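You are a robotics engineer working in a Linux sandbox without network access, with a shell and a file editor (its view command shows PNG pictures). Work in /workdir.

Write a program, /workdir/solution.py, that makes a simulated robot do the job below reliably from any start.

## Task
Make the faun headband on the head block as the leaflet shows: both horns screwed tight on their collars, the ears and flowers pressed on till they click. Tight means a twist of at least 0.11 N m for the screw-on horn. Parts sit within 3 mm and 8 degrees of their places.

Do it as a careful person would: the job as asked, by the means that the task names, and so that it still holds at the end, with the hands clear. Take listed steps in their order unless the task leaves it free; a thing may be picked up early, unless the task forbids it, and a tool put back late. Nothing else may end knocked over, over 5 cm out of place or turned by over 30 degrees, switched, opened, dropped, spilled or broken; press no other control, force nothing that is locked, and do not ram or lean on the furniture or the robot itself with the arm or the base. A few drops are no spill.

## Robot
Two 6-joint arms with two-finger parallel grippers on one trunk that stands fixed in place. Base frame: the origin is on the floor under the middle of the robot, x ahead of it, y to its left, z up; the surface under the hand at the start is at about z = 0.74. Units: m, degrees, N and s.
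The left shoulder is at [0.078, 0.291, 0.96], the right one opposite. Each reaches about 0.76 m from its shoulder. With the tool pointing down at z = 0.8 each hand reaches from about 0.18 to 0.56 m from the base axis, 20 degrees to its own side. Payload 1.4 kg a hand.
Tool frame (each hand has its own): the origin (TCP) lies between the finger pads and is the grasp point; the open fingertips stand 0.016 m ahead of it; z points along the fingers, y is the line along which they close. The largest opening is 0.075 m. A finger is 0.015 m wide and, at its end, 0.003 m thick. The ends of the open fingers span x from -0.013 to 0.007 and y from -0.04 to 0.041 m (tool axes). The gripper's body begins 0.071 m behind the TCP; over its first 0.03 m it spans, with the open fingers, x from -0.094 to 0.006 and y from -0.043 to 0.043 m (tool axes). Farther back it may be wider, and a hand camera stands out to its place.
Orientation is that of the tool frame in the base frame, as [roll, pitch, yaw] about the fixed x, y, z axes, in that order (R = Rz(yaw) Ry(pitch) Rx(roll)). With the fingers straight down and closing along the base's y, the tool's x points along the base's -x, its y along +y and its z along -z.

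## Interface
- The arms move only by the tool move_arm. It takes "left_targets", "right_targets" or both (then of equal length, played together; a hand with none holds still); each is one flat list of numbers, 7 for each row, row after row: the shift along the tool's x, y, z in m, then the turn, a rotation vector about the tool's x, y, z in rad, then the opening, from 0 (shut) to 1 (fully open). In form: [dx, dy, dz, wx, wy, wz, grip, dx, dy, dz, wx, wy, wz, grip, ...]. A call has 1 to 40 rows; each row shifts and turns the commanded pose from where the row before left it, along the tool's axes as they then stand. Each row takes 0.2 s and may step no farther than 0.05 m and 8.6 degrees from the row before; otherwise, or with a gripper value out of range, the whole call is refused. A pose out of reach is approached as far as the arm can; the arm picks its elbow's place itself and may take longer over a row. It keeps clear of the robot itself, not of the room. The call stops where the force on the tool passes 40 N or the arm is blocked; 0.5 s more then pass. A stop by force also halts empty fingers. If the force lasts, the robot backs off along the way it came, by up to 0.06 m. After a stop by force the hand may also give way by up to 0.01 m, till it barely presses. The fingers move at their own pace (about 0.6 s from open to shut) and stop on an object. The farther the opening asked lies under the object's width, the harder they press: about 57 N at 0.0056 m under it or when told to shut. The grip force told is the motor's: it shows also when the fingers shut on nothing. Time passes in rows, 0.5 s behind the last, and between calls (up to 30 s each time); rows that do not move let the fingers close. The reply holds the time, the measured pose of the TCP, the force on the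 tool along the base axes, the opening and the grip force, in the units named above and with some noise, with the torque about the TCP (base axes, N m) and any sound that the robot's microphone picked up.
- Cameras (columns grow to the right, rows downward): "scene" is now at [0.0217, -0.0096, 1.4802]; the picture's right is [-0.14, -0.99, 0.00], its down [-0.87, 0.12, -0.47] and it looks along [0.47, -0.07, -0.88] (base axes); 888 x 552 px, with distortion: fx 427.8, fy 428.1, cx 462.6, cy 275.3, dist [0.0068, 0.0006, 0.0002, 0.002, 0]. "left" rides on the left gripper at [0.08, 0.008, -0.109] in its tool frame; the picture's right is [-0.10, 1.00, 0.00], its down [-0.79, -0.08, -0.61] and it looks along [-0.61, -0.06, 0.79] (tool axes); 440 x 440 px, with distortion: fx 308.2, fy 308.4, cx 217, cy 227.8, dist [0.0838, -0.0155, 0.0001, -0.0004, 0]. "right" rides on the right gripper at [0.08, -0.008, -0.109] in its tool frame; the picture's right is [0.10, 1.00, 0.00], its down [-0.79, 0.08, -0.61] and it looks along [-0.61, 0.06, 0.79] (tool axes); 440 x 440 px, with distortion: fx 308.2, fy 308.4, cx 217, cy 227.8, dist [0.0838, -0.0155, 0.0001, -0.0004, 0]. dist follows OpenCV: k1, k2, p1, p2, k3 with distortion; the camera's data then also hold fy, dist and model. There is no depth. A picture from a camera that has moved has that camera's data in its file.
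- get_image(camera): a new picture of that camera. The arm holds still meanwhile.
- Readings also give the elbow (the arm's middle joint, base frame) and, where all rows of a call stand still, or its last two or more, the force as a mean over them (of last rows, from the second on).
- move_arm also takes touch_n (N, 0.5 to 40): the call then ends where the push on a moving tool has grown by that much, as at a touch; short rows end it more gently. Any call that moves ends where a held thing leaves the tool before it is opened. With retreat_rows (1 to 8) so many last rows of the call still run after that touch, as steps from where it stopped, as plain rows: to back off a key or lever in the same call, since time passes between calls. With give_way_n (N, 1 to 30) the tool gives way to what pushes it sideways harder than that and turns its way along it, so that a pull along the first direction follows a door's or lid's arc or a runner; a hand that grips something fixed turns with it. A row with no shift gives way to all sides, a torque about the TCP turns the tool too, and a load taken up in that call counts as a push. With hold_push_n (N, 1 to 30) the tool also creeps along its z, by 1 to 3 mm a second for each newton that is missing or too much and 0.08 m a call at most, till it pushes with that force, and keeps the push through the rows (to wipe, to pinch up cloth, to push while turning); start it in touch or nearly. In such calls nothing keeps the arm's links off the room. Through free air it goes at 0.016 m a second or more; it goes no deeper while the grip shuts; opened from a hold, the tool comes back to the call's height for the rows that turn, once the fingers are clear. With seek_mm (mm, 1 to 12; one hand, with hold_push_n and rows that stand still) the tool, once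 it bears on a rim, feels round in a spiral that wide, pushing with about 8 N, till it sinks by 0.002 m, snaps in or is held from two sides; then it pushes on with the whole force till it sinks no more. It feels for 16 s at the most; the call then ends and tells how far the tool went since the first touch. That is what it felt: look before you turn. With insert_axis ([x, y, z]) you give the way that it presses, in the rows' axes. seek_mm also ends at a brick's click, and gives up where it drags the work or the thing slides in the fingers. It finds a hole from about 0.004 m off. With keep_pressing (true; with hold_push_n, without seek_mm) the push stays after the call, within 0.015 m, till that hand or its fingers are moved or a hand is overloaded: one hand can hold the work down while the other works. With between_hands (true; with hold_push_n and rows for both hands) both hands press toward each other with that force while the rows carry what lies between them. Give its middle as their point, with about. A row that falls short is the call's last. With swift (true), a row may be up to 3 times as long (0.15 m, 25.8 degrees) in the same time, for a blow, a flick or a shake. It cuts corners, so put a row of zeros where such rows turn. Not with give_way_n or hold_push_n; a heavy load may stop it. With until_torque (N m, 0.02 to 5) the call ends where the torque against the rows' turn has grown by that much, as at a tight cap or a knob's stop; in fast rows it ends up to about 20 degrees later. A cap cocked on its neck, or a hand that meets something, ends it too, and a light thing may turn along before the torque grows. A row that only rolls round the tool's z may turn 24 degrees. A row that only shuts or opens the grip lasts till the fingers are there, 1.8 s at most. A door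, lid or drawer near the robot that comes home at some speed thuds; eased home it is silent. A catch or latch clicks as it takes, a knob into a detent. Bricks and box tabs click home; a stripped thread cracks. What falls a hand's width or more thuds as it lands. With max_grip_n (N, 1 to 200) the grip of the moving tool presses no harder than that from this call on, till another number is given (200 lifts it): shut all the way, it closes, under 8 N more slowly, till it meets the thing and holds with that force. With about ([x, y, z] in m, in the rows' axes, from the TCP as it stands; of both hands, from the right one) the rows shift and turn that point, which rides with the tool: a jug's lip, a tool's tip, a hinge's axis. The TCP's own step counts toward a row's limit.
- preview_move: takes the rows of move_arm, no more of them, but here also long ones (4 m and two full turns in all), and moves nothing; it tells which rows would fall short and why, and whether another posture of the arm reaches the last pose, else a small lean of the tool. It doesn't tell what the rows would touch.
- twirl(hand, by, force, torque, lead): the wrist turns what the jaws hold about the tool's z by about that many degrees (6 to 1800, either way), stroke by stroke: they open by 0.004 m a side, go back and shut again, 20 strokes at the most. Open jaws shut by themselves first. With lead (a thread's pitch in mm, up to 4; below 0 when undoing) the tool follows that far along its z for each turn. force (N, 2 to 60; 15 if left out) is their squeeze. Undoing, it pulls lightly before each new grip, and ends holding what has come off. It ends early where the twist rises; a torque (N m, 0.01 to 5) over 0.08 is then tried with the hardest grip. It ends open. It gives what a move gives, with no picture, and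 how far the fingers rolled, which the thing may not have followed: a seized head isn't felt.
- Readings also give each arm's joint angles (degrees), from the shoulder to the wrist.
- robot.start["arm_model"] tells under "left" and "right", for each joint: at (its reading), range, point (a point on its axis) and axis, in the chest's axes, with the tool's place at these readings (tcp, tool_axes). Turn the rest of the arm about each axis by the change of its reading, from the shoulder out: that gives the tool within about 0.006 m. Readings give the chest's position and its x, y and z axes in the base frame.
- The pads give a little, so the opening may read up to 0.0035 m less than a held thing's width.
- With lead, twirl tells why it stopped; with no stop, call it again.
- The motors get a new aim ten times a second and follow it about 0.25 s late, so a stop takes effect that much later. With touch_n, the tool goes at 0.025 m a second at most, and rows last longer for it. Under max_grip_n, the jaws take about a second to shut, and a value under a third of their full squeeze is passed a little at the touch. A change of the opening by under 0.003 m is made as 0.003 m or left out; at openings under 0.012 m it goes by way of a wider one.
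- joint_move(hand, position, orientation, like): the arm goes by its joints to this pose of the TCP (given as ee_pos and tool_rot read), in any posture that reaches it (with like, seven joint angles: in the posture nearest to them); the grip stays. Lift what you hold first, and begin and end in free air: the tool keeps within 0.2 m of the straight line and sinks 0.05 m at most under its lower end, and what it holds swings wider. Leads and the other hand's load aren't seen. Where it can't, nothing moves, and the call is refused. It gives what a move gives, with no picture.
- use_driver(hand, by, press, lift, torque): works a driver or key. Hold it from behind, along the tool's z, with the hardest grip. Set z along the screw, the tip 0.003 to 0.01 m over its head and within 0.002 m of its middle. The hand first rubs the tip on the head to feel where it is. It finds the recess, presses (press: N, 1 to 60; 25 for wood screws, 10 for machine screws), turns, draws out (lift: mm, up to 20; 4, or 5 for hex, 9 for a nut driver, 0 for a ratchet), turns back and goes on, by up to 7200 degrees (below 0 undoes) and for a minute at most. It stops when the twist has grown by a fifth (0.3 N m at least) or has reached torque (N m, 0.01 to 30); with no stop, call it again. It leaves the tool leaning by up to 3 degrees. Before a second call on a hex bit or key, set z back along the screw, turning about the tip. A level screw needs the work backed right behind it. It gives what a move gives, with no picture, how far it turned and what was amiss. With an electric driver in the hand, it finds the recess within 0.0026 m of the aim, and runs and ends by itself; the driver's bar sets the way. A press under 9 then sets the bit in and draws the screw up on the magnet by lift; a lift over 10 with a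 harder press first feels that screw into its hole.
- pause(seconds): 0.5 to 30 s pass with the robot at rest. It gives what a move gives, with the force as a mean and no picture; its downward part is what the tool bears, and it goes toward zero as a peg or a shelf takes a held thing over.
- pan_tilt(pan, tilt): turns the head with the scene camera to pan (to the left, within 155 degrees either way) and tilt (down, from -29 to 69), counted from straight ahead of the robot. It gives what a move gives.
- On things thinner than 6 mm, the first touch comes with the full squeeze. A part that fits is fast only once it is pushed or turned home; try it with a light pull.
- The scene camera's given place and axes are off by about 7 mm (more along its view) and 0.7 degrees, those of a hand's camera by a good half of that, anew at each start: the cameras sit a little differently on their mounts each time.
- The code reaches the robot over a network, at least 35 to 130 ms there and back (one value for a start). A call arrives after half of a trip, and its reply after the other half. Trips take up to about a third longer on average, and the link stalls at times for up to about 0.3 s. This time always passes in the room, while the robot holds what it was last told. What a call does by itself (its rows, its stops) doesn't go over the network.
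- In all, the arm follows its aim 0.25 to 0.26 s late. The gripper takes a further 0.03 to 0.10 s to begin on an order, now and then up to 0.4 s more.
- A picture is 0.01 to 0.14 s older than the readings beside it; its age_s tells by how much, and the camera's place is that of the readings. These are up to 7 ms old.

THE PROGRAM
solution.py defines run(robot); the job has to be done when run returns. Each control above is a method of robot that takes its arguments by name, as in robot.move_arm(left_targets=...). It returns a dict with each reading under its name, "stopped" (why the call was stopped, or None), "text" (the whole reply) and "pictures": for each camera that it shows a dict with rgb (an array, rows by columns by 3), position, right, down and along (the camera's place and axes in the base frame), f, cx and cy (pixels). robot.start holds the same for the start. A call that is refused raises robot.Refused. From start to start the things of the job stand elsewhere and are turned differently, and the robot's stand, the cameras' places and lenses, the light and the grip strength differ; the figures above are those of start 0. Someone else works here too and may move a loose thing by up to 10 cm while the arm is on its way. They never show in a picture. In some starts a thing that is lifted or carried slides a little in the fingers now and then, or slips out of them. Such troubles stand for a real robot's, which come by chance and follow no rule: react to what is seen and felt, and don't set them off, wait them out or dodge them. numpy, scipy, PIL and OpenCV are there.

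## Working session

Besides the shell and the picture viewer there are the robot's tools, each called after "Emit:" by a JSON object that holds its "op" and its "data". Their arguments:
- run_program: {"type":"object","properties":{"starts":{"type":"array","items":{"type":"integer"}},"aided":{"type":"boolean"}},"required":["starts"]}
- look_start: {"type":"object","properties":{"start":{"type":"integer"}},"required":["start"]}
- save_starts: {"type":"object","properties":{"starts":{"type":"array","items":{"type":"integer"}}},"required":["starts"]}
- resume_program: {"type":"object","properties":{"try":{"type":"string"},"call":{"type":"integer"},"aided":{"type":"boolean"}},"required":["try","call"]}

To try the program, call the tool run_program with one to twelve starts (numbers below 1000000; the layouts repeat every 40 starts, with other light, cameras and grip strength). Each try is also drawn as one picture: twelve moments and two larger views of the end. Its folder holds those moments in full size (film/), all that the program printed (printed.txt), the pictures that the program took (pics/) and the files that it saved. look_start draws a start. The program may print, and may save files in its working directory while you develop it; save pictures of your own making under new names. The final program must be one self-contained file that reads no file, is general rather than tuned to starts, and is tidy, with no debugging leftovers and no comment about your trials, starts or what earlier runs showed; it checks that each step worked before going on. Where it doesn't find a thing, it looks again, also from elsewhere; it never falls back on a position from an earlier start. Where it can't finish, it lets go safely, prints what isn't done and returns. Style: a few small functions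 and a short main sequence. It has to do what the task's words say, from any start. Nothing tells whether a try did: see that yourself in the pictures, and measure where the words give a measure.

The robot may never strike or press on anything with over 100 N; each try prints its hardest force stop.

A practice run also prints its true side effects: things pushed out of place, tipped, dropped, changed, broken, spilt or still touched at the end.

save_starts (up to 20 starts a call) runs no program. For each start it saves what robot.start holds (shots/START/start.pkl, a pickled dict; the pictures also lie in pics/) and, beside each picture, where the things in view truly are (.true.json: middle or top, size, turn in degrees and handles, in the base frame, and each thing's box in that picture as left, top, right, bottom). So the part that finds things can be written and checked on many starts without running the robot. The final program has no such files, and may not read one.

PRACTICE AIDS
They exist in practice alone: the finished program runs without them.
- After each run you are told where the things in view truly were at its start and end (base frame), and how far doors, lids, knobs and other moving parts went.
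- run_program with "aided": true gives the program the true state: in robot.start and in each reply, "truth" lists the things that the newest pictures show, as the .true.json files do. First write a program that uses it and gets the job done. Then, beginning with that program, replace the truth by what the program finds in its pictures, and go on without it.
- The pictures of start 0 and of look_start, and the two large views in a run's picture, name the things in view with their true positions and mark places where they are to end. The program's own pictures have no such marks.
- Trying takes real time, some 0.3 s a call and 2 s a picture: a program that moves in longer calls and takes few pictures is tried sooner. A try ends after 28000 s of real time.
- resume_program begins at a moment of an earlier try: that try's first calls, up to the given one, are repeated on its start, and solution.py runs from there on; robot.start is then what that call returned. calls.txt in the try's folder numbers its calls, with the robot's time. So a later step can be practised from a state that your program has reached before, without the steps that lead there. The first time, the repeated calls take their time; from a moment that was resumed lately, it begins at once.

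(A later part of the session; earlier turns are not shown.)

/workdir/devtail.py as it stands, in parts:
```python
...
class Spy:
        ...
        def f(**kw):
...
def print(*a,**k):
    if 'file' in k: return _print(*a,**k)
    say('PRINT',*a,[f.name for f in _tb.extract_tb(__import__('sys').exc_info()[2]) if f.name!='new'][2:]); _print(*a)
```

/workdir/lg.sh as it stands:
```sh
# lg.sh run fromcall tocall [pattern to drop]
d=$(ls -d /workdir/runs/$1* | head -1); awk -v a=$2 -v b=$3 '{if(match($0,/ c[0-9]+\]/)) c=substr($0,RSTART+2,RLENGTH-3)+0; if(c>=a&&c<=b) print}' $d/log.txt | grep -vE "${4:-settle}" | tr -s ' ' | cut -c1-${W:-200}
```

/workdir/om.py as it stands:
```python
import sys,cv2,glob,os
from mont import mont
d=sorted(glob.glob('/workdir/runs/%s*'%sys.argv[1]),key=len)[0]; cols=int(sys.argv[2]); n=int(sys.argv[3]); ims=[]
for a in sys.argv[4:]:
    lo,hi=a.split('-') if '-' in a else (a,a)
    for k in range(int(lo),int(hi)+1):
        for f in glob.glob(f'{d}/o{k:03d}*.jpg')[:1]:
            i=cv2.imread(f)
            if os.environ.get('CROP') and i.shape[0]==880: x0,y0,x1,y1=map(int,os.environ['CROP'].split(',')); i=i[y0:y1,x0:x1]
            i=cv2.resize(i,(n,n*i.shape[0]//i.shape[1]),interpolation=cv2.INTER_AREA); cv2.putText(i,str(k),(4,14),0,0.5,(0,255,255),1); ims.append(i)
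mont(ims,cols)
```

```bash
cd /workdir && W=175 sh lg.sh 021_start14 905 1100 "settle|twist" | head -110; tail -5 runs/021_start14/calls.txt | cut -c1-200
```

```text
[2279.0 c906] pic204 left fix [ 0.2 -0. -0.2 -0.2 -1.1 -0.7] head:0.97 board:0.94 Lhorn:0.85 Lpink rose:0.87
[2283.5 c908] pic205 left fix [-0.1 -0.1 0.1 -0.5 0.1 0.2] head:0.97 board:0.90 Lhorn:0.79 Lpink rose:0.75 Ldaisy:0.81 sunflower:0.44
[2283.5 c908] adopt [('left horn', 320.0, 138.0, 759.0, 112)] missing [] top 0.67
[2283.5 c908] PLAN left horn left w32 [-0.93 0.25 0.26] air | right w23 [ 0.03 0.57 -0.82] air | left w32 [ 0.48 -0.84 -0.26] seat 0
[2310.0 c911] pic206 left fix [-0. 0. -0. 0. 0.1 0.6] head:1.00 board:0.86 Lhorn:0.70
[2312.5 c913] pic207 left fix [-0. 0. 0. 0.4 -0.1 0.3] head:1.00 board:0.87 Lhorn:0.74
[2321.3 c919] fingers left (0, 30) -> 32.0 30.0
[2323.5 c920] TEXT move_arm stopped in row 7 (left hand): the held thing left the tool; the commanded pose is now the measured one ['stopped in row 7 (left hand): the held thi
[2324.3 c921] PRINT left horn: the left arm was stopped: stopped in row 7 (left hand): the held thing left the tool; the commanded pose is now the measured one ['grab', 'line'
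[2329.1 c923] pic208 scene fix [ 0. 0. -0. 0. 0.1 -0. ] head:0.98 board:0.97 headband:0.87 Rcollar:0.78 Lcollar:1.00 Rhorn:0.96 Lear:1.00 Rear:0.91 Lpink rose:0.98 Rpink rose:
[2329.1 c923] adopt [] missing ['left horn'] top 0
[2329.1 c923] adopt [('left horn', 331.0, 145.0, 761.0, 106)] missing [] top 0.82
[2343.4 c926] pic209 left fix [ 0.2 0.1 -0.1 0.5 -1. -0.3] head:0.99 board:0.93 Lhorn:0.82 Lpink rose:0.91
[2348.0 c928] pic210 left fix [-0.2 -0.1 0.3 -0.4 0.6 0.6] head:0.93 board:0.78 Lhorn:0.89 Lpink rose:0.76 Ldaisy:0.87 sunflower:0.41
[2348.0 c928] adopt [('left horn', 334.0, 145.0, 759.0, 112)] missing [] top 0.69
[2348.0 c928] PLAN left horn left w32 [-0.87 0. 0.5 ] air | right w23 [ 0.03 0.57 -0.82] air | left w32 [ 0.48 -0.84 -0.26] seat 0
[2374.8 c931] pic211 left fix [ 0.1 -0. -0.1 -0.2 0.1 0.2] head:0.95 board:0.94 headband:0.88 Lhorn:0.77
[2377.3 c933] pic212 left fix [ 0. -0.1 -0.1 -0.5 0. -0.1] head:0.99 board:0.94 Lhorn:0.82
[2381.7 c936] fingers left (0, 30) -> 32.6 30.3
[2383.7 c938] pic213 left fix [ 0. 0.1 -0. 0.3 0. 0.2] head:0.92 board:0.93 headband:0.95 Lhorn:0.85
[2383.7 c938] GRABBED left horn left [ 0. 1.1 -2.2 -0.2 -0.4 0.1]
[2383.7 c938] PLAN left horn left w32 [-0.87 -0.03 0.48] air | right w23 [ 0.03 0.57 -0.82] air | left w32 [ 0.48 -0.84 -0.26] seat 0
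[2406.1 c940] pic214 left fix [ 0.3 0.1 0.2 0.5 -1.3 -0.2] head:0.94 board:1.00 headband:0.83 Rcollar:1.00 Lcollar:0.76 Rhorn:0.85 Lhorn:0.82
[2413.7 c943] pic215 right fix [ 0. -0. -0. -0.1 0.6 -0.4] board:0.97 headband:1.00 Lcollar:0.45 Lhorn:0.86
[2413.7 c943] PLAN left horn right w23 [-0.31 0.04 -0.95] air | left w32 [ 0.97 -0. -0.26] seat 0
[2443.0 c946] pic216 right fix [-0. 0.3 -0.4 2. -0.4 0.9] board:0.94 Lcollar:0.88 Lhorn:0.87
[2445.6 c948] pic217 right fix [ 0. 0. -0. 0.1 -0.1 0.1] board:0.96 Lhorn:0.88
[2454.2 c954] fingers right (0, 30) -> 23.4 30.3
[2463.7 c959] pic218 right fix [-0. 0.1 -0.1 0.9 0.1 0.3] board:0.93 Lhorn:0.98
[2463.7 c959] GRABBED left horn right [-1.1 -1.3 2.3 -4.5 -2.7 -1.4]
[2463.7 c959] PLAN left horn right w23 [-0.33 0.07 -0.94] air | left w32 [ 0.97 -0. -0.26] seat 0
[2491.9 c962] pic219 right fix [-0.2 -0.1 -0.2 -0.2 0.9 0. ] board:0.95 headband:0.83 Lcollar:0.75 Lhorn:0.94 sunflower:0.58
[2498.0 c965] pic220 left fix [-0.1 -0. 0.1 -0.3 0. -0.2] head:0.90 board:0.98 headband:0.85 Rcollar:0.90 Lcollar:0.85 Rhorn:0.62 Lhorn:0.85
[2498.0 c965] PLAN left horn left w32 [ 0.87 -0. -0.5 ] seat 0
[2506.8 c968] pic221 left fix [-0.4 -0. 0.1 -0.5 1.7 -0.6] head:0.90 board:0.95 headband:0.84 Lcollar:0.97 Rhorn:0.69 Lhorn:0.81
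[2509.9 c970] pic222 left fix [-0.1 0. 0. 0.2 0.4 -0.1] head:0.90 board:0.97 headband:0.82 Lcollar:0.80 Rhorn:0.80 Lhorn:0.79
[2513.8 c972] fingers left (0, 30) -> 31.7 25.7
[2525.2 c977] pic223 left fix [-0. -0.1 0.1 -0.7 0.1 0. ] head:0.90 board:0.96 headband:0.87 Lcollar:0.72 Lhorn:0.47
[2525.2 c977] GRABBED left horn left [-0.3 0.7 -0.5 -0.4 -0.1 0.4]
[2525.2 c977] PLAN left horn left w32 [ 0.87 0.01 -0.49] seat 0
[2534.5 c979] pic224 left fix [-0. -0. 0.1 0. -0. 0.1] headband:0.79 Rcollar:0.30 Lcollar:0.66 Rhorn:0.36 Lhorn:0.87
[2541.3 c982] pic225 right fix [-0. 0. 0. 0.7 -0.5 0.1] head:0.96 board:0.98 headband:0.91 Rcollar:0.80 Lcollar:0.94 Rhorn:0.75 Lhorn:0.84
[2547.3 c984] pic226 left fix [-0.3 0.1 0.3 0.6 1.4 0.4] head:1.00 headband:0.73 Rcollar:0.45 Lcollar:0.80 Rhorn:0.42 Lhorn:0.77
[2547.3 c985] pic227 right fix [-0. 0. -0. 0.2 0.1 0.2] head:0.94 board:0.98 headband:0.90 Rcollar:0.92 Lcollar:0.94 Rhorn:0.80 Lhorn:0.95
[2547.3 c985] off [ 0. -0.3 0.4 -0.2 2.6 13.4]
[2550.6 c987] pic228 left fix [-0.1 0. 0.1 0. 0.1 0.2] head:1.00 headband:0.72 Rcollar:0.45 Lcollar:0.84 Rhorn:0.55 Lhorn:0.76
[2550.6 c988] pic229 right fix [-0. 0. -0. 0.1 -0. 0. ] head:0.98 board:0.99 headband:0.93 Rcollar:0.95 Lcollar:1.00 Rhorn:0.85 Lhorn:0.92
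[2550.6 c988] off [-0. -0.1 -0.1 0. 0.6 11.9]
[2554.5 c990] pic230 left fix [-0. -0.1 -0.1 -0.4 -0.1 0.1] head:1.00 headband:0.76 Lcollar:0.87 Rhorn:0.68 Lhorn:0.70
[2554.5 c991] pic231 right fix [-0. 0. -0. 0. 0. -0.] head:0.97 board:0.99 headband:0.91 Rcollar:0.95 Lcollar:0.96 Rhorn:0.88 Lhorn:0.93
[2554.5 c991] off [-1.1 -0.1 0.1 -0.4 0.3 6.2]
[2554.5 c991] LOWER left horn None [-1.1 -0.1 0.1 -0.4 0.3 6.2] band [ 0.2 0.2 0.1 -0.5 -0.2 -0.1] head [-0.8 -0.6 0.3]
[2570.6 c996] pic232 left fix [ 0.1 -0.1 0.1 -1. -0.2 0.3] head:0.65 headband:0.79 Lcollar:0.86 Rhorn:0.96 Lhorn:0.89
[2570.6 c997] pic233 right fix [-0.1 0.2 -0.1 0.8 0.7 0.4] board:1.00
[2570.6 c997] CONFIRM left horn None [ -0.3 3.1 -90. -0. -2.6 6. ] band [ 0.4 -0. -0.2 -0.5 -0.2 -0.1] head [-1. -0.6 0.4]
[2575.0 c1000] pic234 left fix [-0.1 -0.1 0.2 -0.5 0.7 -0.2] head:0.74 board:0.87 headband:0.84 Rcollar:0.93 Lcollar:0.93 Rhorn:0.55 Lhorn:0.81
[2586.7 c1003] pic235 right fix [-0.1 0.1 -0.1 0.3 0.5 -0.1] head:0.87 board:0.98 headband:0.87 Rcollar:0.64 Lcollar:0.84 Rhorn:0.54 Lhorn:0.80
[2586.7 c1003] adopt [] missing ['left horn'] top 0.05
[2586.7 c1003] PRINT left horn: it is not where it was ['inspect']
[2594.3 c1005] pic236 scene fix [ 0. 0. -0. 0. 0.2 0. ] head:0.94 board:0.95 headband:0.86 Rcollar:0.78 Lcollar:0.56 Rhorn:0.94 Lear:1.00 Rear:0.90 Lpink rose:0.96 Rpink rose:
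[2594.3 c1005] adopt [] missing ['left horn'] top 0
[2594.3 c1005] adopt [('left horn', 587.0, -529.0, 762.0, 98)] missing [] top 0.34
[2606.5 c1007] pic237 right fix [-0. 0.1 -0.1 0.4 0.4 -0.1] board:1.00 Lhorn:0.36 Rear:0.93 red rose:0.73
[2611.9 c1009] pic238 right fix [-0.1 -0. 0.1 -0.5 0.8 -0.5] board:0.92 Lhorn:0.34
[2611.9 c1009] adopt [] missing ['left horn'] top 0.16
[2611.9 c1009] PRINT left horn: it is not where it was ['inspect']
[2619.0 c1011] pic239 scene fix [ 0. -0. -0. 0. 0.1 -0. ] head:0.94 board:0.96 headband:0.87 Rcollar:0.82 Lcollar:0.56 Rhorn:0.95 Lear:0.99 Rear:0.96 Lpink rose:0.96 Rpink ros
[2619.0 c1011] adopt [] missing ['left horn'] top 0
[2619.0 c1011] adopt [('left horn', 517.0, 14.0, 762.0, 96)] missing [] top 0.29
[2633.6 c1013] pic240 left fix [ 0.2 0. 0.1 1.4 -1.1 -0.3] head:0.99 board:1.00 Lhorn:0.03 sunflower:0.48
[2639.9 c1015] pic241 left fix [-0.1 0. -0.1 0.5 0.7 -0.6] head:0.97 board:0.99 Lhorn:0.06
[2639.9 c1015] adopt [] missing ['left horn'] top 0.07
[2639.9 c1015] PRINT left horn: it is not where it was ['inspect']
[2649.0 c1017] pic242 scene fix [ 0. -0. -0. 0.1 0.1 -0. ] head:0.93 board:0.96 headband:0.84 Rcollar:0.77 Lcollar:0.56 Rhorn:0.95 Lear:0.97 Rear:0.96 Lpink rose:0.96 Rpink ro
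[2649.0 c1017] adopt [] missing ['left horn'] top 0
[2649.0 c1017] adopt [('left horn', 504.0, -318.0, 767.0, 102)] missing [] top 0.33
[2661.6 c1019] pic243 right fix [-0.1 -0. -0. -0.1 0.3 -0.3] board:1.00 Lhorn:0.37 Rear:0.93 red rose:0.59
[2668.0 c1021] pic244 right fix [-0.1 0. 0.1 0.1 0.1 0.3] head:0.95 board:0.96 Lhorn:0.26 Rear:0.89
[2668.0 c1021] adopt [] missing ['left horn'] top 0.2
[2668.0 c1021] PRINT left horn: it is not where it was ['inspect']
[2677.8 c1023] pic245 scene fix [ 0. -0. -0. 0. 0.1 -0. ] head:0.94 board:0.96 headband:0.86 Rcollar:0.77 Lcollar:0.56 Rhorn:0.95 Lear:0.97 Rear:0.96 Lpink rose:0.97 Rpink ros
[2677.8 c1023] adopt [] missing ['left horn'] top 0
[2677.8 c1023] adopt [('left horn', 473.0, 286.0, 774.0, 103)] missing [] top 0.29
[2690.5 c1025] pic246 left fix [ 0.1 0.1 -0.2 0.1 -0.1 -0.5] board:0.96 Lhorn:0.21
[2695.9 c1027] pic247 left fix [-0. -0.1 0.1 -1. -0.4 -0.8] head:0.97 board:0.87 Lhorn:0.11 sunflower:0.40
[2695.9 c1027] adopt [] missing ['left horn'] top 0.09
[2695.9 c1027] PRINT left horn: it is not where it was ['inspect']
[2705.0 c1029] pic248 scene fix [ 0. -0. -0. 0. 0.1 0. ] head:0.94 board:0.96 headband:0.86 Rcollar:0.75 Lcollar:0.56 Rhorn:0.93 Lear:0.99 Rear:0.96 Lpink rose:0.97 Rpink rose
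[2705.0 c1029] adopt [] missing ['left horn'] top 0
[2705.0 c1029] adopt [] missing ['left horn'] top 0.14
[2718.7 c1031] pic249 right fix [ 0.1 0. -0.1 0.4 -0.6 0.2] head:0.96 board:1.00 headband:0.86 Rcollar:0.37 Rhorn:0.80
[2718.7 c1031] adopt [] missing ['left horn'] top 0
[2718.7 c1031] adopt [] missing ['left horn'] top 0.2
[2733.7 c1034] pic250 left fix [ 0.1 -0.1 0.1 -0. -0.3 -0.4] head:0.99 board:0.91 headband:0.97 Lcollar:0.72 sunflower:0.73
[2733.7 c1034] adopt [] missing ['left horn'] top 0
[2733.7 c1034] adopt [] missing ['left horn'] top 0.14
[2747.6 c1037] pic251 right fix [-0.1 -0. 0. -0. 0.2 -0.6] head:0.99 board:0.98 headband:0.90 Rpink rose:1.00
[2747.6 c1037] adopt [] missing ['left horn'] top 0
[2747.6 c1037] adopt [] missing ['left horn'] top 0.1
[2757.1 c1039] pic252 right fix [ 0.1 -0.1 0.1 -1. -0.3 0.2] head:1.00 board:0.97 headband:0.90 Lpink rose:0.74
[2757.1 c1039] adopt [] missing ['left horn'] top 0
[2757.1 c1039] adopt [] missing ['left horn'] top 0.19
[2774.6 c1042] pic253 left fix [-0.1 0.2 -0.1 0.9 0.4 0.4] board:0.91
[2774.6 c1042] adopt [] missing ['left horn'] top 0
[2774.6 c1042] adopt [] missing ['left horn'] top 0.17
[2788.2 c1045] pic254 right fix [-0.1 -0. 0. -0.2 0.2 -0.4] board:0.99 Rear:0.90 red rose:0.72
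[2788.2 c1045] adopt [] missing ['left horn'] top 0
[2788.2 c1045] adopt [('left horn', 531.0, -355.0, 771.0, 116)] missing [] top 0.29
[2798.4 c1047] pic255 right fix [ 0.1 0.1 0.4 -1.2 -2.3 0.3] board:0.97 Lhorn:0.53 Rear:0.97 red rose:0.53
[2804.5 c1049] pic256 right fix [-0. 0.1 -0. -0.6 -0.1 0.2] head:1.00 board:0.96 Lhorn:0.12 Rear:0.91 red rose:0.39
1061 2873.2 s move_arm
1062 2873.3 s get_image
1063 2881.6 s move_arm
1064 2881.7 s get_image
1065 2891.7 s move_arm
```

```bash
cd /workdir && python om.py 021_start14 4 400 228-235; python -c "
import cv2
a=cv2.imread('v/m.png'); f=cv2.imread('runs/021_start14/film.png'); print(a.shape,f.shape)"
```

```text
(800, 1600, 3) (1000, 1280, 3)
```

View /workdir/v/m.png

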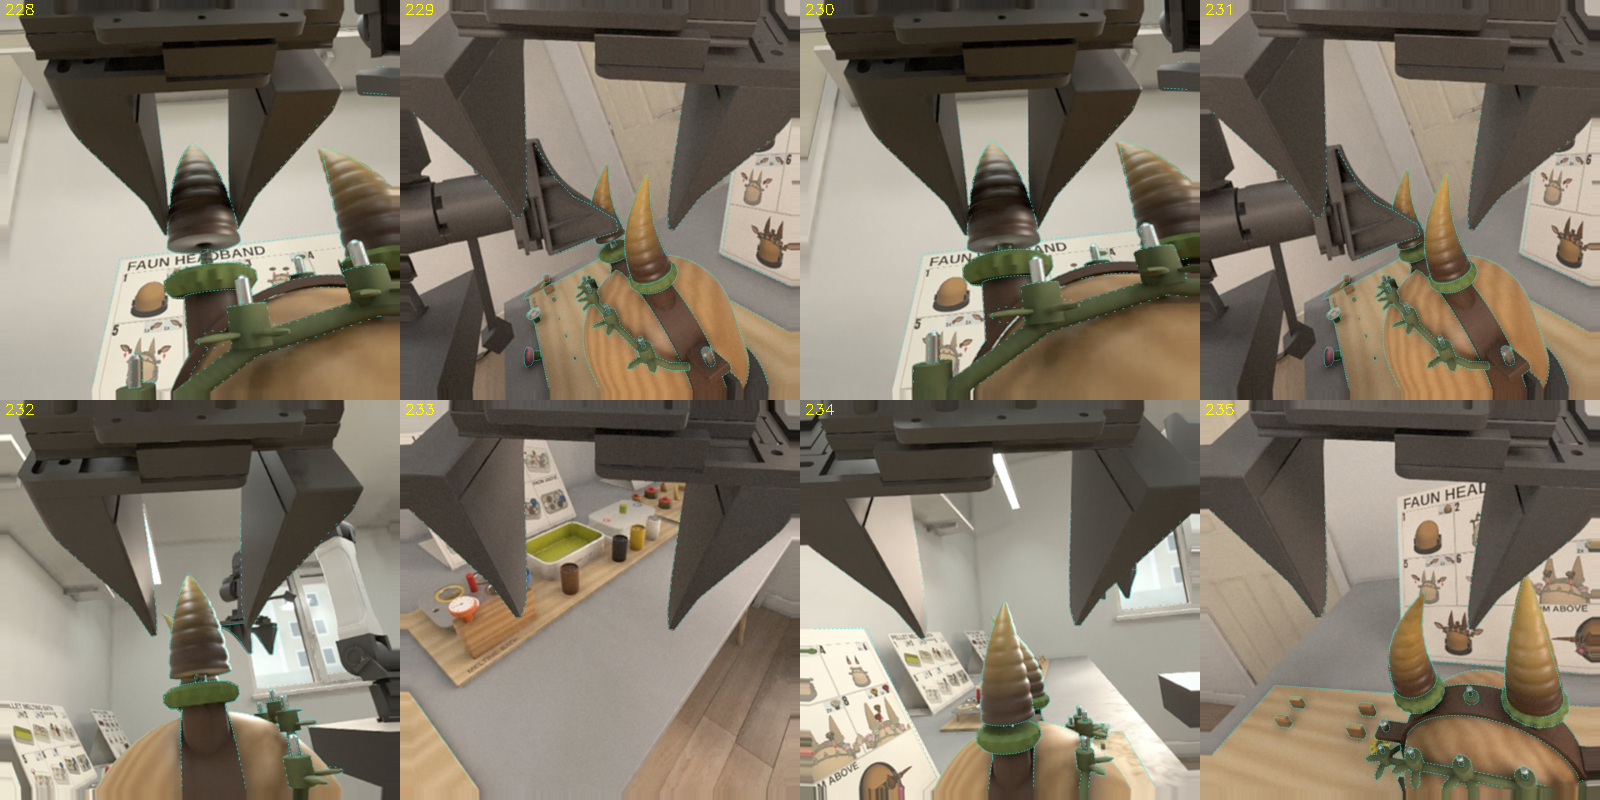

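View /workdir/runs/021_start14/film.png

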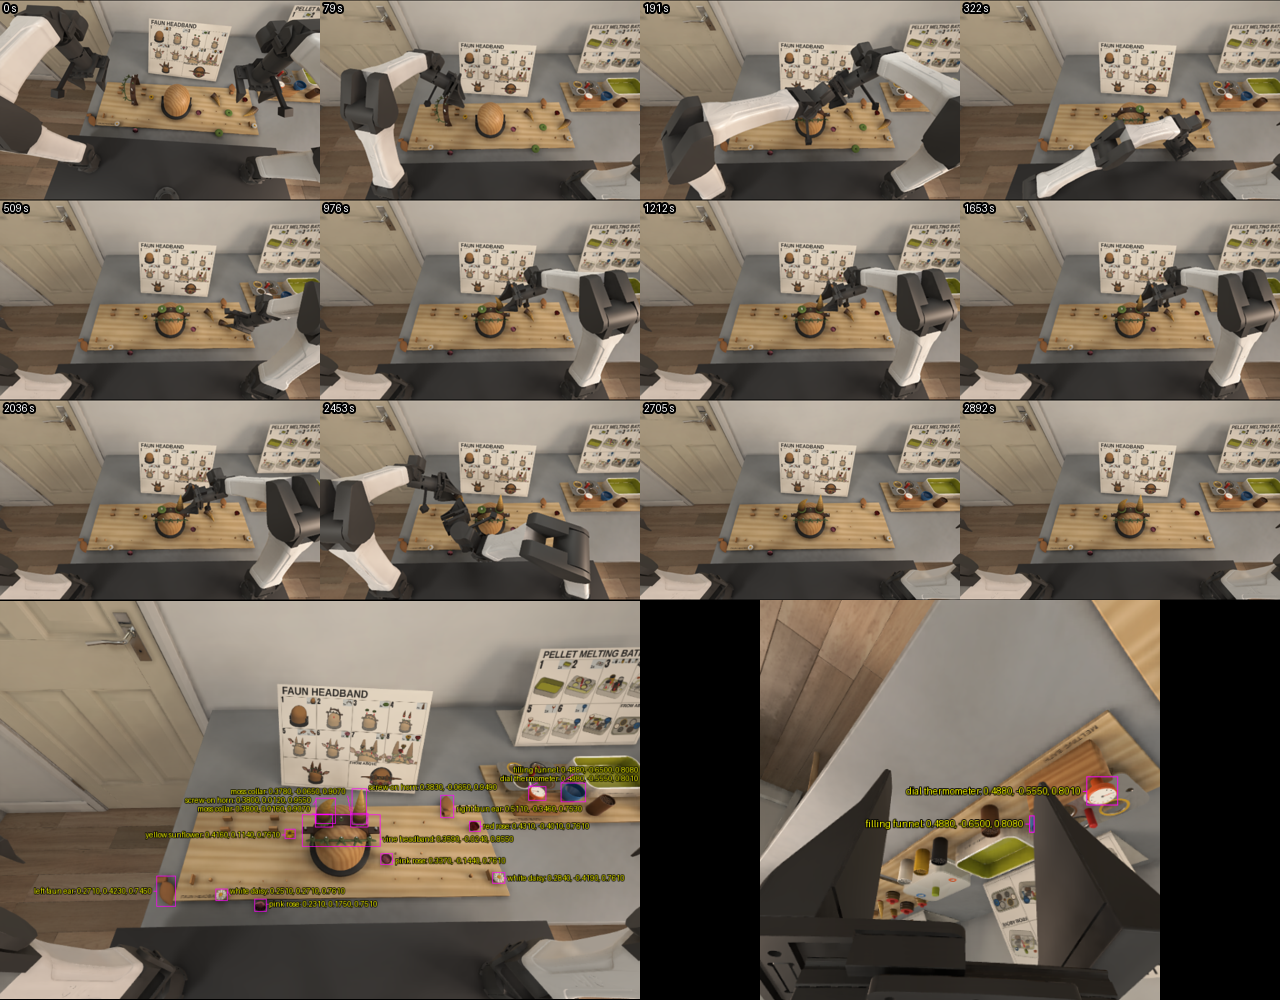

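```bash
cd /workdir && W=185 sh lg.sh 021_start13 60 200 "twist" | sed 's/ fix / /' | cut -c1-170 | head -130
```

```text
[ 158.4 c60] settle left False 5 [-0.36 -0.15 -1.51] [0.2 0.2 0. ]
[ 159.4 c61] fingers left (0, 57) -> 4.2 56.8
[ 161.5 c63] pic24 left [-0. 0. 0. 0.6 -0.2 0.3] board:0.87 headband:0.94 Lpink rose:0.28 Ldaisy:0.47 sunflower:0.30
[ 161.5 c63] GRABBED headband left [ 0.2 0.1 -0.1 -0.2 0.6 -1.6]
[ 161.5 c63] PLAN headband left w6 [ 0.32 0.38 -0.87] seat 0
[ 175.6 c66] pic25 left [ 0.2 0. 0.1 -1.2 -0.6 1.3] head:0.95 board:0.94 headband:0.96 Rdaisy:0.84
[ 182.9 c67] TEXT move_arm None ['right hand out of reach, approached as far as the arm can: row 27 (row 27: the arm would meet the other arm; short by 0.014 m and 3.0 de
[ 183.7 c69] pic26 right [-0.2 0.2 1. -0.1 1.2 0.4] head:0.94 board:0.99 headband:0.91
[ 186.5 c71] pic27 left [-0.1 0. 0. -0.4 0.4 -0.2] head:0.96 board:0.94 headband:0.94 Lear:0.85 Rdaisy:0.95
[ 186.5 c72] pic28 right [-0. 0. 0. -0.1 -0. 0.1] head:0.95 board:0.98 headband:0.91
[ 186.5 c72] off [ 0.3 -0.2 -0.1 -2.7 0.7 31.4]
[ 202.1 c82] settle left False 10 [0.19 1.1 2.73] [-0.4 1.3 0.9]
[ 202.1 c83] pic29 left [ 0.2 0.1 -0.1 1. -0.5 0.9] head:0.91 board:0.93 headband:0.92 Lear:0.88 Rdaisy:0.94
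[ 202.1 c84] pic30 right [-0. 0. 0. -0. 0. -0.] head:0.97 board:0.99 headband:0.90
[ 202.1 c84] off [-1.3 -0.4 -0.7 0.5 0.6 28.6]
[ 218.0 c94] settle left False 10 [ 0.8 0.14 -0.83] [ 0.7 2.1 -0.2]
[ 218.0 c95] pic31 left [ 0.1 0. 0. 0.1 -0.2 0.2] head:0.98 board:0.94 headband:0.93 Lear:0.92 Rdaisy:0.82
[ 218.0 c96] pic32 right [-0. 0. 0. 0. 0. 0.] head:0.96 board:0.97 headband:0.89
[ 218.0 c96] off [-2.1 0.7 0.2 -0.8 0.4 32.8]
[ 233.7 c106] settle left False 10 [ 0.39 -0.3 2.38] [0.3 1.9 0.3]
[ 237.3 c107] TEXT move_arm None ['left hand out of reach, approached as far as the arm can: row 15 (row 15: the arm would meet the other arm; short by 0.014 m and 1.0 de
[ 237.3 c108] REFUSED joint_move it found no way there; nothing moved
[ 237.3 c109] pic33 left [-0.1 0. 0.1 -0.9 0.2 -1.1] head:0.97 board:0.93 headband:0.94 Lear:0.97 Rdaisy:0.85
[ 237.3 c110] pic34 right [-0. 0. -0. -0. -0. 0.] head:0.93 board:0.98 headband:0.90
[ 237.3 c110] off [-0.6 0.1 0.1 -0.4 -0.8 0.3]
[ 237.3 c110] LOWER headband None [-0.6 0.1 0.1 -0.4 -0.8 0.3] band [-0.6 0.1 0.1 -0.4 -0.8 0.3] head [ 0. 0.2 -0.2]
[ 241.2 c112] TEXT move_arm None ['left hand out of reach, approached as far as the arm can: row 1 (row 1: the arm would meet the other arm; short by 0.016 m and 1.0 degr
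[ 241.2 c113] REFUSED joint_move it found no way there; nothing moved
[ 241.2 c114] pic35 left [-0. 0. -0. 0. 0.1 -0.2] head:0.96 board:0.92 headband:0.92 Lear:0.97 Rdaisy:0.85
[ 241.2 c115] pic36 right [-0. -0. -0. -0. -0. 0.] head:0.93 board:0.98 headband:0.90
[ 241.2 c115] CONFIRM headband None [-1. -0.2 -0.1 -0.4 0.7 0.2] band [-1. -0.2 -0.1 -0.4 0.7 0.2] head [ 0.1 0.2 -0.2]
[ 241.2 c115] CHECKPOINT headband cpu 52
[ 254.0 c118] pic37 right [-0.1 -0. 0. -1.4 -1.6 3.3] head:0.93 board:0.98 Rcollar:0.54 Rear:1.00 red rose:0.85
[ 259.7 c120] pic38 right [-0.1 -0.4 -0. -1.4 0.9 -1.7] board:0.97 Rcollar:0.77 Rear:0.81
[ 259.7 c120] adopt [('right collar', 560.0, -175.0, 754.0, 4)] missing [] top 0.94
[ 259.7 c120] PLAN right collar right w40 [ 0.48 0.13 -0.87] seat 45
[ 269.2 c123] pic39 right [ 0.2 -0. 0. 0.5 -0.9 -1.1] head:0.98 board:0.95 Rcollar:0.97 Lcollar:1.00
[ 271.9 c125] pic40 right [-0. -0. -0.1 -0.5 -0.1 -0.4] head:0.98 board:0.80 Rcollar:0.91
[ 275.3 c127] settle right True 2 [ 0.94 -0.86 -0.7 ] [ 0.3 -0.1 0.3]
[ 276.7 c128] fingers right (0, 30) -> 36.9 28.6
[ 278.7 c130] pic41 right [ 0.1 0. 0.1 0.9 -0.4 -0.5] head:0.92 board:0.94 Rcollar:1.00
[ 278.7 c130] GRABBED right collar right [ 0.4 -0.3 0.1 0.2 0.2 -0.5]
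[ 278.7 c130] PLAN right collar right w40 [ 0.48 0.12 -0.87] seat 45
[ 287.2 c132] pic42 right [ 0.1 0.2 -0.1 1.1 0.5 0.8] head:0.95 board:0.77 headband:0.67 Rcollar:0.98
[ 296.1 c136] pic43 left [ 0.3 -0.1 0.3 0.8 -1.4 0.2] head:0.69 board:0.86 headband:0.72 Rcollar:0.87 Lcollar:1.00
[ 299.3 c138] pic44 left [ 0. -0. 0. 0.2 -0.1 -0.2] head:0.86 board:0.92 headband:0.76 Rcollar:0.88 Lcollar:1.00
[ 299.3 c139] pic45 right [ 0. -0. -0.1 -0.3 0.6 0.1] head:0.97 board:0.92 headband:0.86 Rcollar:1.00
[ 299.3 c139] off [-0.4 -0.2 44.5 0.3 1.6 24.2]
[ 303.5 c141] settle right True 2 [ 0.26 -0.41 -0.27] [0.5 0.2 0.2]
[ 303.5 c142] pic46 left [ 0. -0. 0. 0.1 -0. -0.2] head:0.83 board:0.90 headband:0.82 Rcollar:0.89 Lcollar:1.00
[ 303.5 c143] pic47 right [ 0. -0. 0. 0.1 -0.2 0. ] head:0.94 board:0.94 headband:0.91 Rcollar:0.96
[ 303.5 c143] off [-0.3 0.4 44.4 -0.2 0.1 21.1]
[ 303.5 c143] settle right True 0 [ 0.23 -0.07 -0.27] [0.4 0.3 0.6]
[ 307.8 c145] pic48 left [ 0. -0. 0. 0. 0. -0.1] head:0.96 board:0.89 headband:0.86 Rcollar:0.81 Lcollar:1.00
[ 307.8 c146] pic49 right [ 0. 0. -0. 0.1 -0.2 0.2] head:0.98 board:0.92 headband:0.91 Rcollar:0.90
[ 307.8 c146] off [-0.5 -0.8 45.4 -0.2 0.9 1. ]
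[ 307.8 c146] LOWER right collar None [-0.5 -0.8 45.4 -0.2 0.9 1. ] band [ 0.4 -0.1 -0.1 -0.5 0.5 0.1] head [ 0. -0.1 -0. ]
[ 312.5 c149] pic50 left [ 0. 0. -0. 0. 0. -0.1] head:1.00 board:0.91 headband:0.87 Rcollar:0.91 Lcollar:1.00
[ 312.5 c150] pic51 right [-0.1 0.1 -0. 0.2 1. 0.6] head:0.98 board:0.96 headband:0.93 Rcollar:0.99
[ 312.5 c150] CONFIRM right collar None [-0.2 -0.4 46.3 0.1 0.8 0.8] band [ 0.1 -0. 0.1 -0.4 0.5 -0.1] head [-0. 0.1 -0.1]
[ 312.5 c150] CHECKPOINT right collar cpu 70
[ 324.2 c154] pic52 right [ 0.1 -0.2 0.2 -1. -1.5 0.4] head:0.91 board:0.98 Lcollar:0.92
[ 328.9 c156] pic53 right [ 0.2 -0.1 0. -0.8 -1.3 0.8] board:0.94 Lcollar:0.98 Rhorn:0.88 Rear:0.67 Rpink rose:0.32 red rose:0.93
[ 328.9 c156] adopt [('left collar', 411.0, -149.0, 754.0, 2)] missing [] top 0.97
[ 328.9 c156] PLAN left collar left w40 [ 0.48 -0.13 -0.87] seat -45
[ 347.4 c160] pic54 left [-0. 0.4 0.3 3.3 -0.4 1.5] board:0.84 Lcollar:0.96 Rear:0.69 red rose:0.81
[ 350.0 c162] pic55 left [-0.2 0. -0.2 -0.9 3.3 0.7] board:0.79 Lcollar:0.87 Rear:0.64 Rpink rose:0.09
[ 357.8 c167] settle left False 5 [-0.03 0.27 -1.66] [ 0.6 -0.1 0.3]
[ 359.5 c168] fingers left (0, 30) -> 36.5 28.2
[ 361.5 c170] pic56 left [-0. 0.1 0.1 0.9 0.2 0.5] board:0.85 Lcollar:0.94 Rear:0.74 Rpink rose:0.20 red rose:0.89
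[ 361.5 c170] GRABBED left collar left [ 0.9 0.1 -0.3 -1.2 -0. -3. ]
[ 361.5 c170] PLAN left collar left w40 [ 0.49 -0.14 -0.86] seat -30
[ 370.6 c172] pic57 left [-0. 0.1 0. 0.4 -0.2 0.2] head:0.96 board:0.99 headband:0.89 Rcollar:0.99 Lcollar:0.97
[ 376.6 c174] pic58 right [-0.1 0.2 -0.1 1. 0.8 0.2] head:0.90 board:0.87 headband:0.92 Rcollar:0.99 Lcollar:0.92
[ 379.6 c176] pic59 left [ 0. -0. 0. -0.2 0.1 -0. ] head:0.95 board:0.98 headband:0.89 Rcollar:0.89 Lcollar:0.96
[ 379.6 c177] pic60 right [-0. 0. -0. 0. -0.1 0. ] head:0.94 board:0.90 headband:0.93 Rcollar:0.97 Lcollar:0.95
[ 379.6 c177] off [ -0.2 -0.1 -29.9 1.1 -1.6 24.7]
[ 386.6 c181] settle left True 4 [0.3 0.41 1. ] [-0.8 -0.5 -0.1]
[ 386.6 c182] pic61 left [-0. 0. -0. 0.3 0.5 0.2] head:0.93 board:0.98 headband:0.88 Rcollar:0.95 Lcollar:0.98
[ 386.6 c183] pic62 right [-0. 0. 0. -0. -0. 0.] head:0.91 board:0.90 headband:0.91 Rcollar:0.99 Lcollar:0.95
[ 386.6 c183] off [ 0.5 -0.8 -29.9 -0.2 0.2 19.6]
[ 389.3 c184] settle left True 1 [-0.22 -0.41 0.84] [-0.8 -0.5 -0.2]
[ 389.3 c185] pic63 left [ 0. -0. 0. -0.1 -0.1 0. ] head:0.94 board:0.98 headband:0.90 Rcollar:0.88 Lcollar:0.93
[ 389.3 c186] pic64 right [-0. 0. 0. -0. -0. -0.] head:0.98 board:0.91 headband:0.93 Rcollar:0.99 Lcollar:0.95
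[ 389.3 c186] off [ 0.5 -0.7 -30. 0.2 0.3 20. ]
[ 389.3 c186] settle left True 0 [-0.2 -0.33 0.8 ] [-0.7 -0.5 0. ]
[ 393.7 c188] pic65 left [ 0. -0. 0.1 -0.3 -0.4 -0.1] head:0.97 board:1.00 headband:0.90 Rcollar:0.74 Lcollar:0.91
[ 393.7 c189] pic66 right [-0. 0. 0. 0. 0. 0.] head:0.94 board:0.89 headband:0.91 Rcollar:0.97 Lcollar:0.94
[ 393.7 c189] off [ -0.5 0.4 -30. 0.6 -0.4 4.8]
[ 397.7 c191] pic67 left [-0. 0. -0.1 0.3 0.5 0.2] head:0.96 board:0.97 headband:0.89 Rcollar:0.87 Lcollar:0.92
[ 397.7 c192] pic68 right [-0. 0. 0. -0. -0. 0.] head:0.92 board:0.90 headband:0.90 Rcollar:0.86 Lcollar:0.98
[ 397.7 c192] off [ 0.2 -0.3 -29.8 0.5 -0.1 24.3]
[ 400.5 c193] settle left True 1 [-0.24 0.05 -0.33] [-0.4 -0.6 -0.3]
[ 400.5 c194] pic69 left [ 0. -0. -0. -0.1 0. -0. ] head:0.95 board:0.99 headband:0.87 Rcollar:0.92 Lcollar:0.93
[ 400.5 c195] pic70 right [-0. 0. -0. -0. 0. 0.] head:0.92 board:0.93 headband:0.88 Rcollar:0.95 Lcollar:0.95
[ 400.5 c195] off [ 0.7 -0.5 -29.6 0.3 -0. 21.3]
[ 400.5 c195] settle left True 0 [-0.28 0.04 -0.48] [-0.5 -0.7 -0.4]
[ 404.8 c197] pic71 left [-0.1 -0.1 -0. -0.2 0.6 -0.2] head:0.95 board:1.00 headband:0.91 Rcollar:0.62 Lcollar:0.85
[ 404.8 c198] pic72 right [ 0. 0. -0. 0. 0. 0.] head:0.86 board:0.93 headband:0.90 Rcollar:1.00 Lcollar:0.92
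[ 404.8 c198] off [ -0.6 0.4 -30. 0.6 -0.3 7.5]
[ 408.5 c200] pic73 left [-0. 0. -0.1 0.1 0.4 0.2] head:0.88 board:0.97 headband:0.53 Rcollar:0.53 Lcollar:0.92
```

```bash
cd /workdir && W=185 sh lg.sh 021_start13 200 330 "twist| pic" | cut -c1-150 | head -64; python om.py 021_start13 4 400 26 27 28 33 65 66 71 72
```

```text
[ 408.5 c201] off [ 0.3 -0.3 -30.4 1.3 -0.2 25.1]
[ 416.4 c205] settle left True 4 [-0.23 0.26 -0.45] [ 0.2 -0.7 0.1]
[ 416.4 c207] off [ 1. -0. -30.2 -0.1 -1.3 21.3]
[ 421.5 c209] settle left True 2 [-0.5 -0.08 -0.52] [-0.4 -0.8 0.6]
[ 421.5 c211] off [ 0.9 -0.6 -30.6 0.3 -0.3 21.1]
[ 421.5 c211] settle left True 0 [-0.36 0.28 -0.32] [-0.5 -0.9 0.6]
[ 426.2 c214] off [ -2.3 -2.8 -29.8 4.4 -4.5 19.9]
[ 430.4 c217] off [ 0.7 -0.5 -29.8 0.2 -0.4 19.2]
[ 435.7 c219] settle left True 2 [0.13 0.53 0.81] [-0.2 -0.9 -0.7]
[ 435.7 c221] off [ 1.1 -0.3 -29. -0.2 -0.6 19.9]
[ 435.7 c221] settle left True 0 [0.27 0.58 0.85] [-0.3 -1.1 -0.9]
[ 441.0 c224] off [ 5.1 -5.8 -30.1 11.5 -4.3 18.4]
[ 441.0 c224] PRINT left collar: it does not go onto its pin ['carry', 'set_on', 'lower']
[ 444.7 c225] PLAN left collar left w40 [ 0.76 -0.21 -0.61] seat 45
[ 468.7 c233] off [ 0.4 -0.5 44.8 0.5 0.2 19.3]
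[ 472.8 c235] settle left True 2 [0.4 0.23 0.82] [-0.1 -0.4 -0. ]
[ 472.8 c237] off [ 0.4 -0.1 44.2 -0.4 -0.1 20.2]
[ 472.8 c237] settle left True 0 [0.44 0.14 0.61] [-0.1 -0.4 0.8]
[ 477.1 c240] off [-0.6 0. 45. 0.4 0.3 0.6]
[ 477.1 c240] LOWER left collar None [-0.6 0. 45. 0.4 0.3 0.6] band [ 0.7 -0.2 -0.2 -0.1 -1.1 -0.2] head [ 0.1 0.3 -0. ]
[ 481.3 c244] CONFIRM left collar None [-0.4 -0.5 45.8 0.6 0.6 0.7] band [ 0.3 -0.2 -0.3 -0.1 -0.9 -0.3] head [ 0.1 0.3 -0. ]
[ 481.3 c244] CHECKPOINT left collar cpu 114
[ 498.0 c249] adopt [('right horn', 334.0, -332.0, 756.0, 103)] missing [] top 0.68
[ 498.0 c249] PLAN right horn right w32 [-0.97 0.26 0. ] table | right w23 [-0.87 0.41 -0.25] air | left w32 [ 0.93 -0.25 -0.26] seat 0
[ 528.2 c258] settle right True 4 [-0.51 0.21 -0.7 ] [ 0.5 0. -0.3]
[ 529.8 c259] fingers right (0, 30) -> 31.9 28.1
[ 531.9 c261] GRABBED right horn right [-0.4 -0.7 0.9 0.2 -0.2 -0.2]
[ 531.9 c261] PLAN right horn right w32 [-0.96 0.27 0.01] table | right w23 [-0.87 0.41 -0.25] air | left w32 [ 0.93 -0.25 -0.26] seat 0
[ 562.1 c271] adopt [('right horn', 499.0, -225.0, 761.0, 112)] missing [] top 0.68
[ 562.1 c271] PLAN right horn right w32 [-0.84 0.22 0.5 ] air | left w23 [-0.28 0.17 -0.95] air | right w32 [ 0.93 0.25 -0.26] seat 0
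[ 586.4 c277] settle right True 1 [-0.81 0.25 -0.65] [-1.5 0.5 -0. ]
[ 587.6 c278] fingers right (0, 30) -> 32.3 27.2
[ 589.6 c280] GRABBED right horn right [ 1.7 4. -1.4 -1.2 0.9 0.7]
[ 589.6 c280] PLAN right horn right w32 [-0.87 0.22 0.43] air | left w23 [-0.28 0.17 -0.95] air | right w32 [ 0.93 0.25 -0.26] seat 0
[ 617.8 c286] PLAN right horn left w23 [-0.28 -0.17 -0.95] air | right w32 [0.97 0.26 0. ] seat 0
[ 641.2 c292] settle left True 1 [ 0.76 -0.02 -0.39] [-0.8 0.5 -0.1]
[ 642.4 c293] fingers left (0, 30) -> 25.8 26.9
[ 652.8 c298] GRABBED right horn left [-3.5 -0.2 1.3 -2.6 -3.3 -2.7]
[ 652.8 c298] PLAN right horn left w23 [-0.28 -0.11 -0.95] air | right w32 [0.97 0.26 0. ] seat 0
[ 678.2 c303] PLAN right horn right w32 [ 0.93 0.25 -0.26] seat 0
[ 693.5 c311] settle right True 3 [ 0.23 0.58 -0.68] [-0.1 0.1 0.2]
[ 695.0 c312] fingers right (0, 30) -> 31.5 26.4
[ 706.2 c317] GRABBED right horn right [-1.4 9.6 0.2 -2.3 -0.5 -0.2]
[ 706.2 c317] PLAN right horn right w32 [ 0.96 0.25 -0.09] seat 0
[ 724.7 c325] off [ 0.8 0.4 -0.7 -0.7 -0.5 12.6]
[ 728.0 c326] settle right True 1 [0.54 0.52 0.55] [ 1. -0.5 0.7]
[ 728.0 c328] off [ 0.1 0.8 -0.3 -0.2 -0.4 11. ]
[ 728.0 c328] settle right True 0 [0.16 0.4 0.39] [ 0.8 -0.1 0.3]
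```

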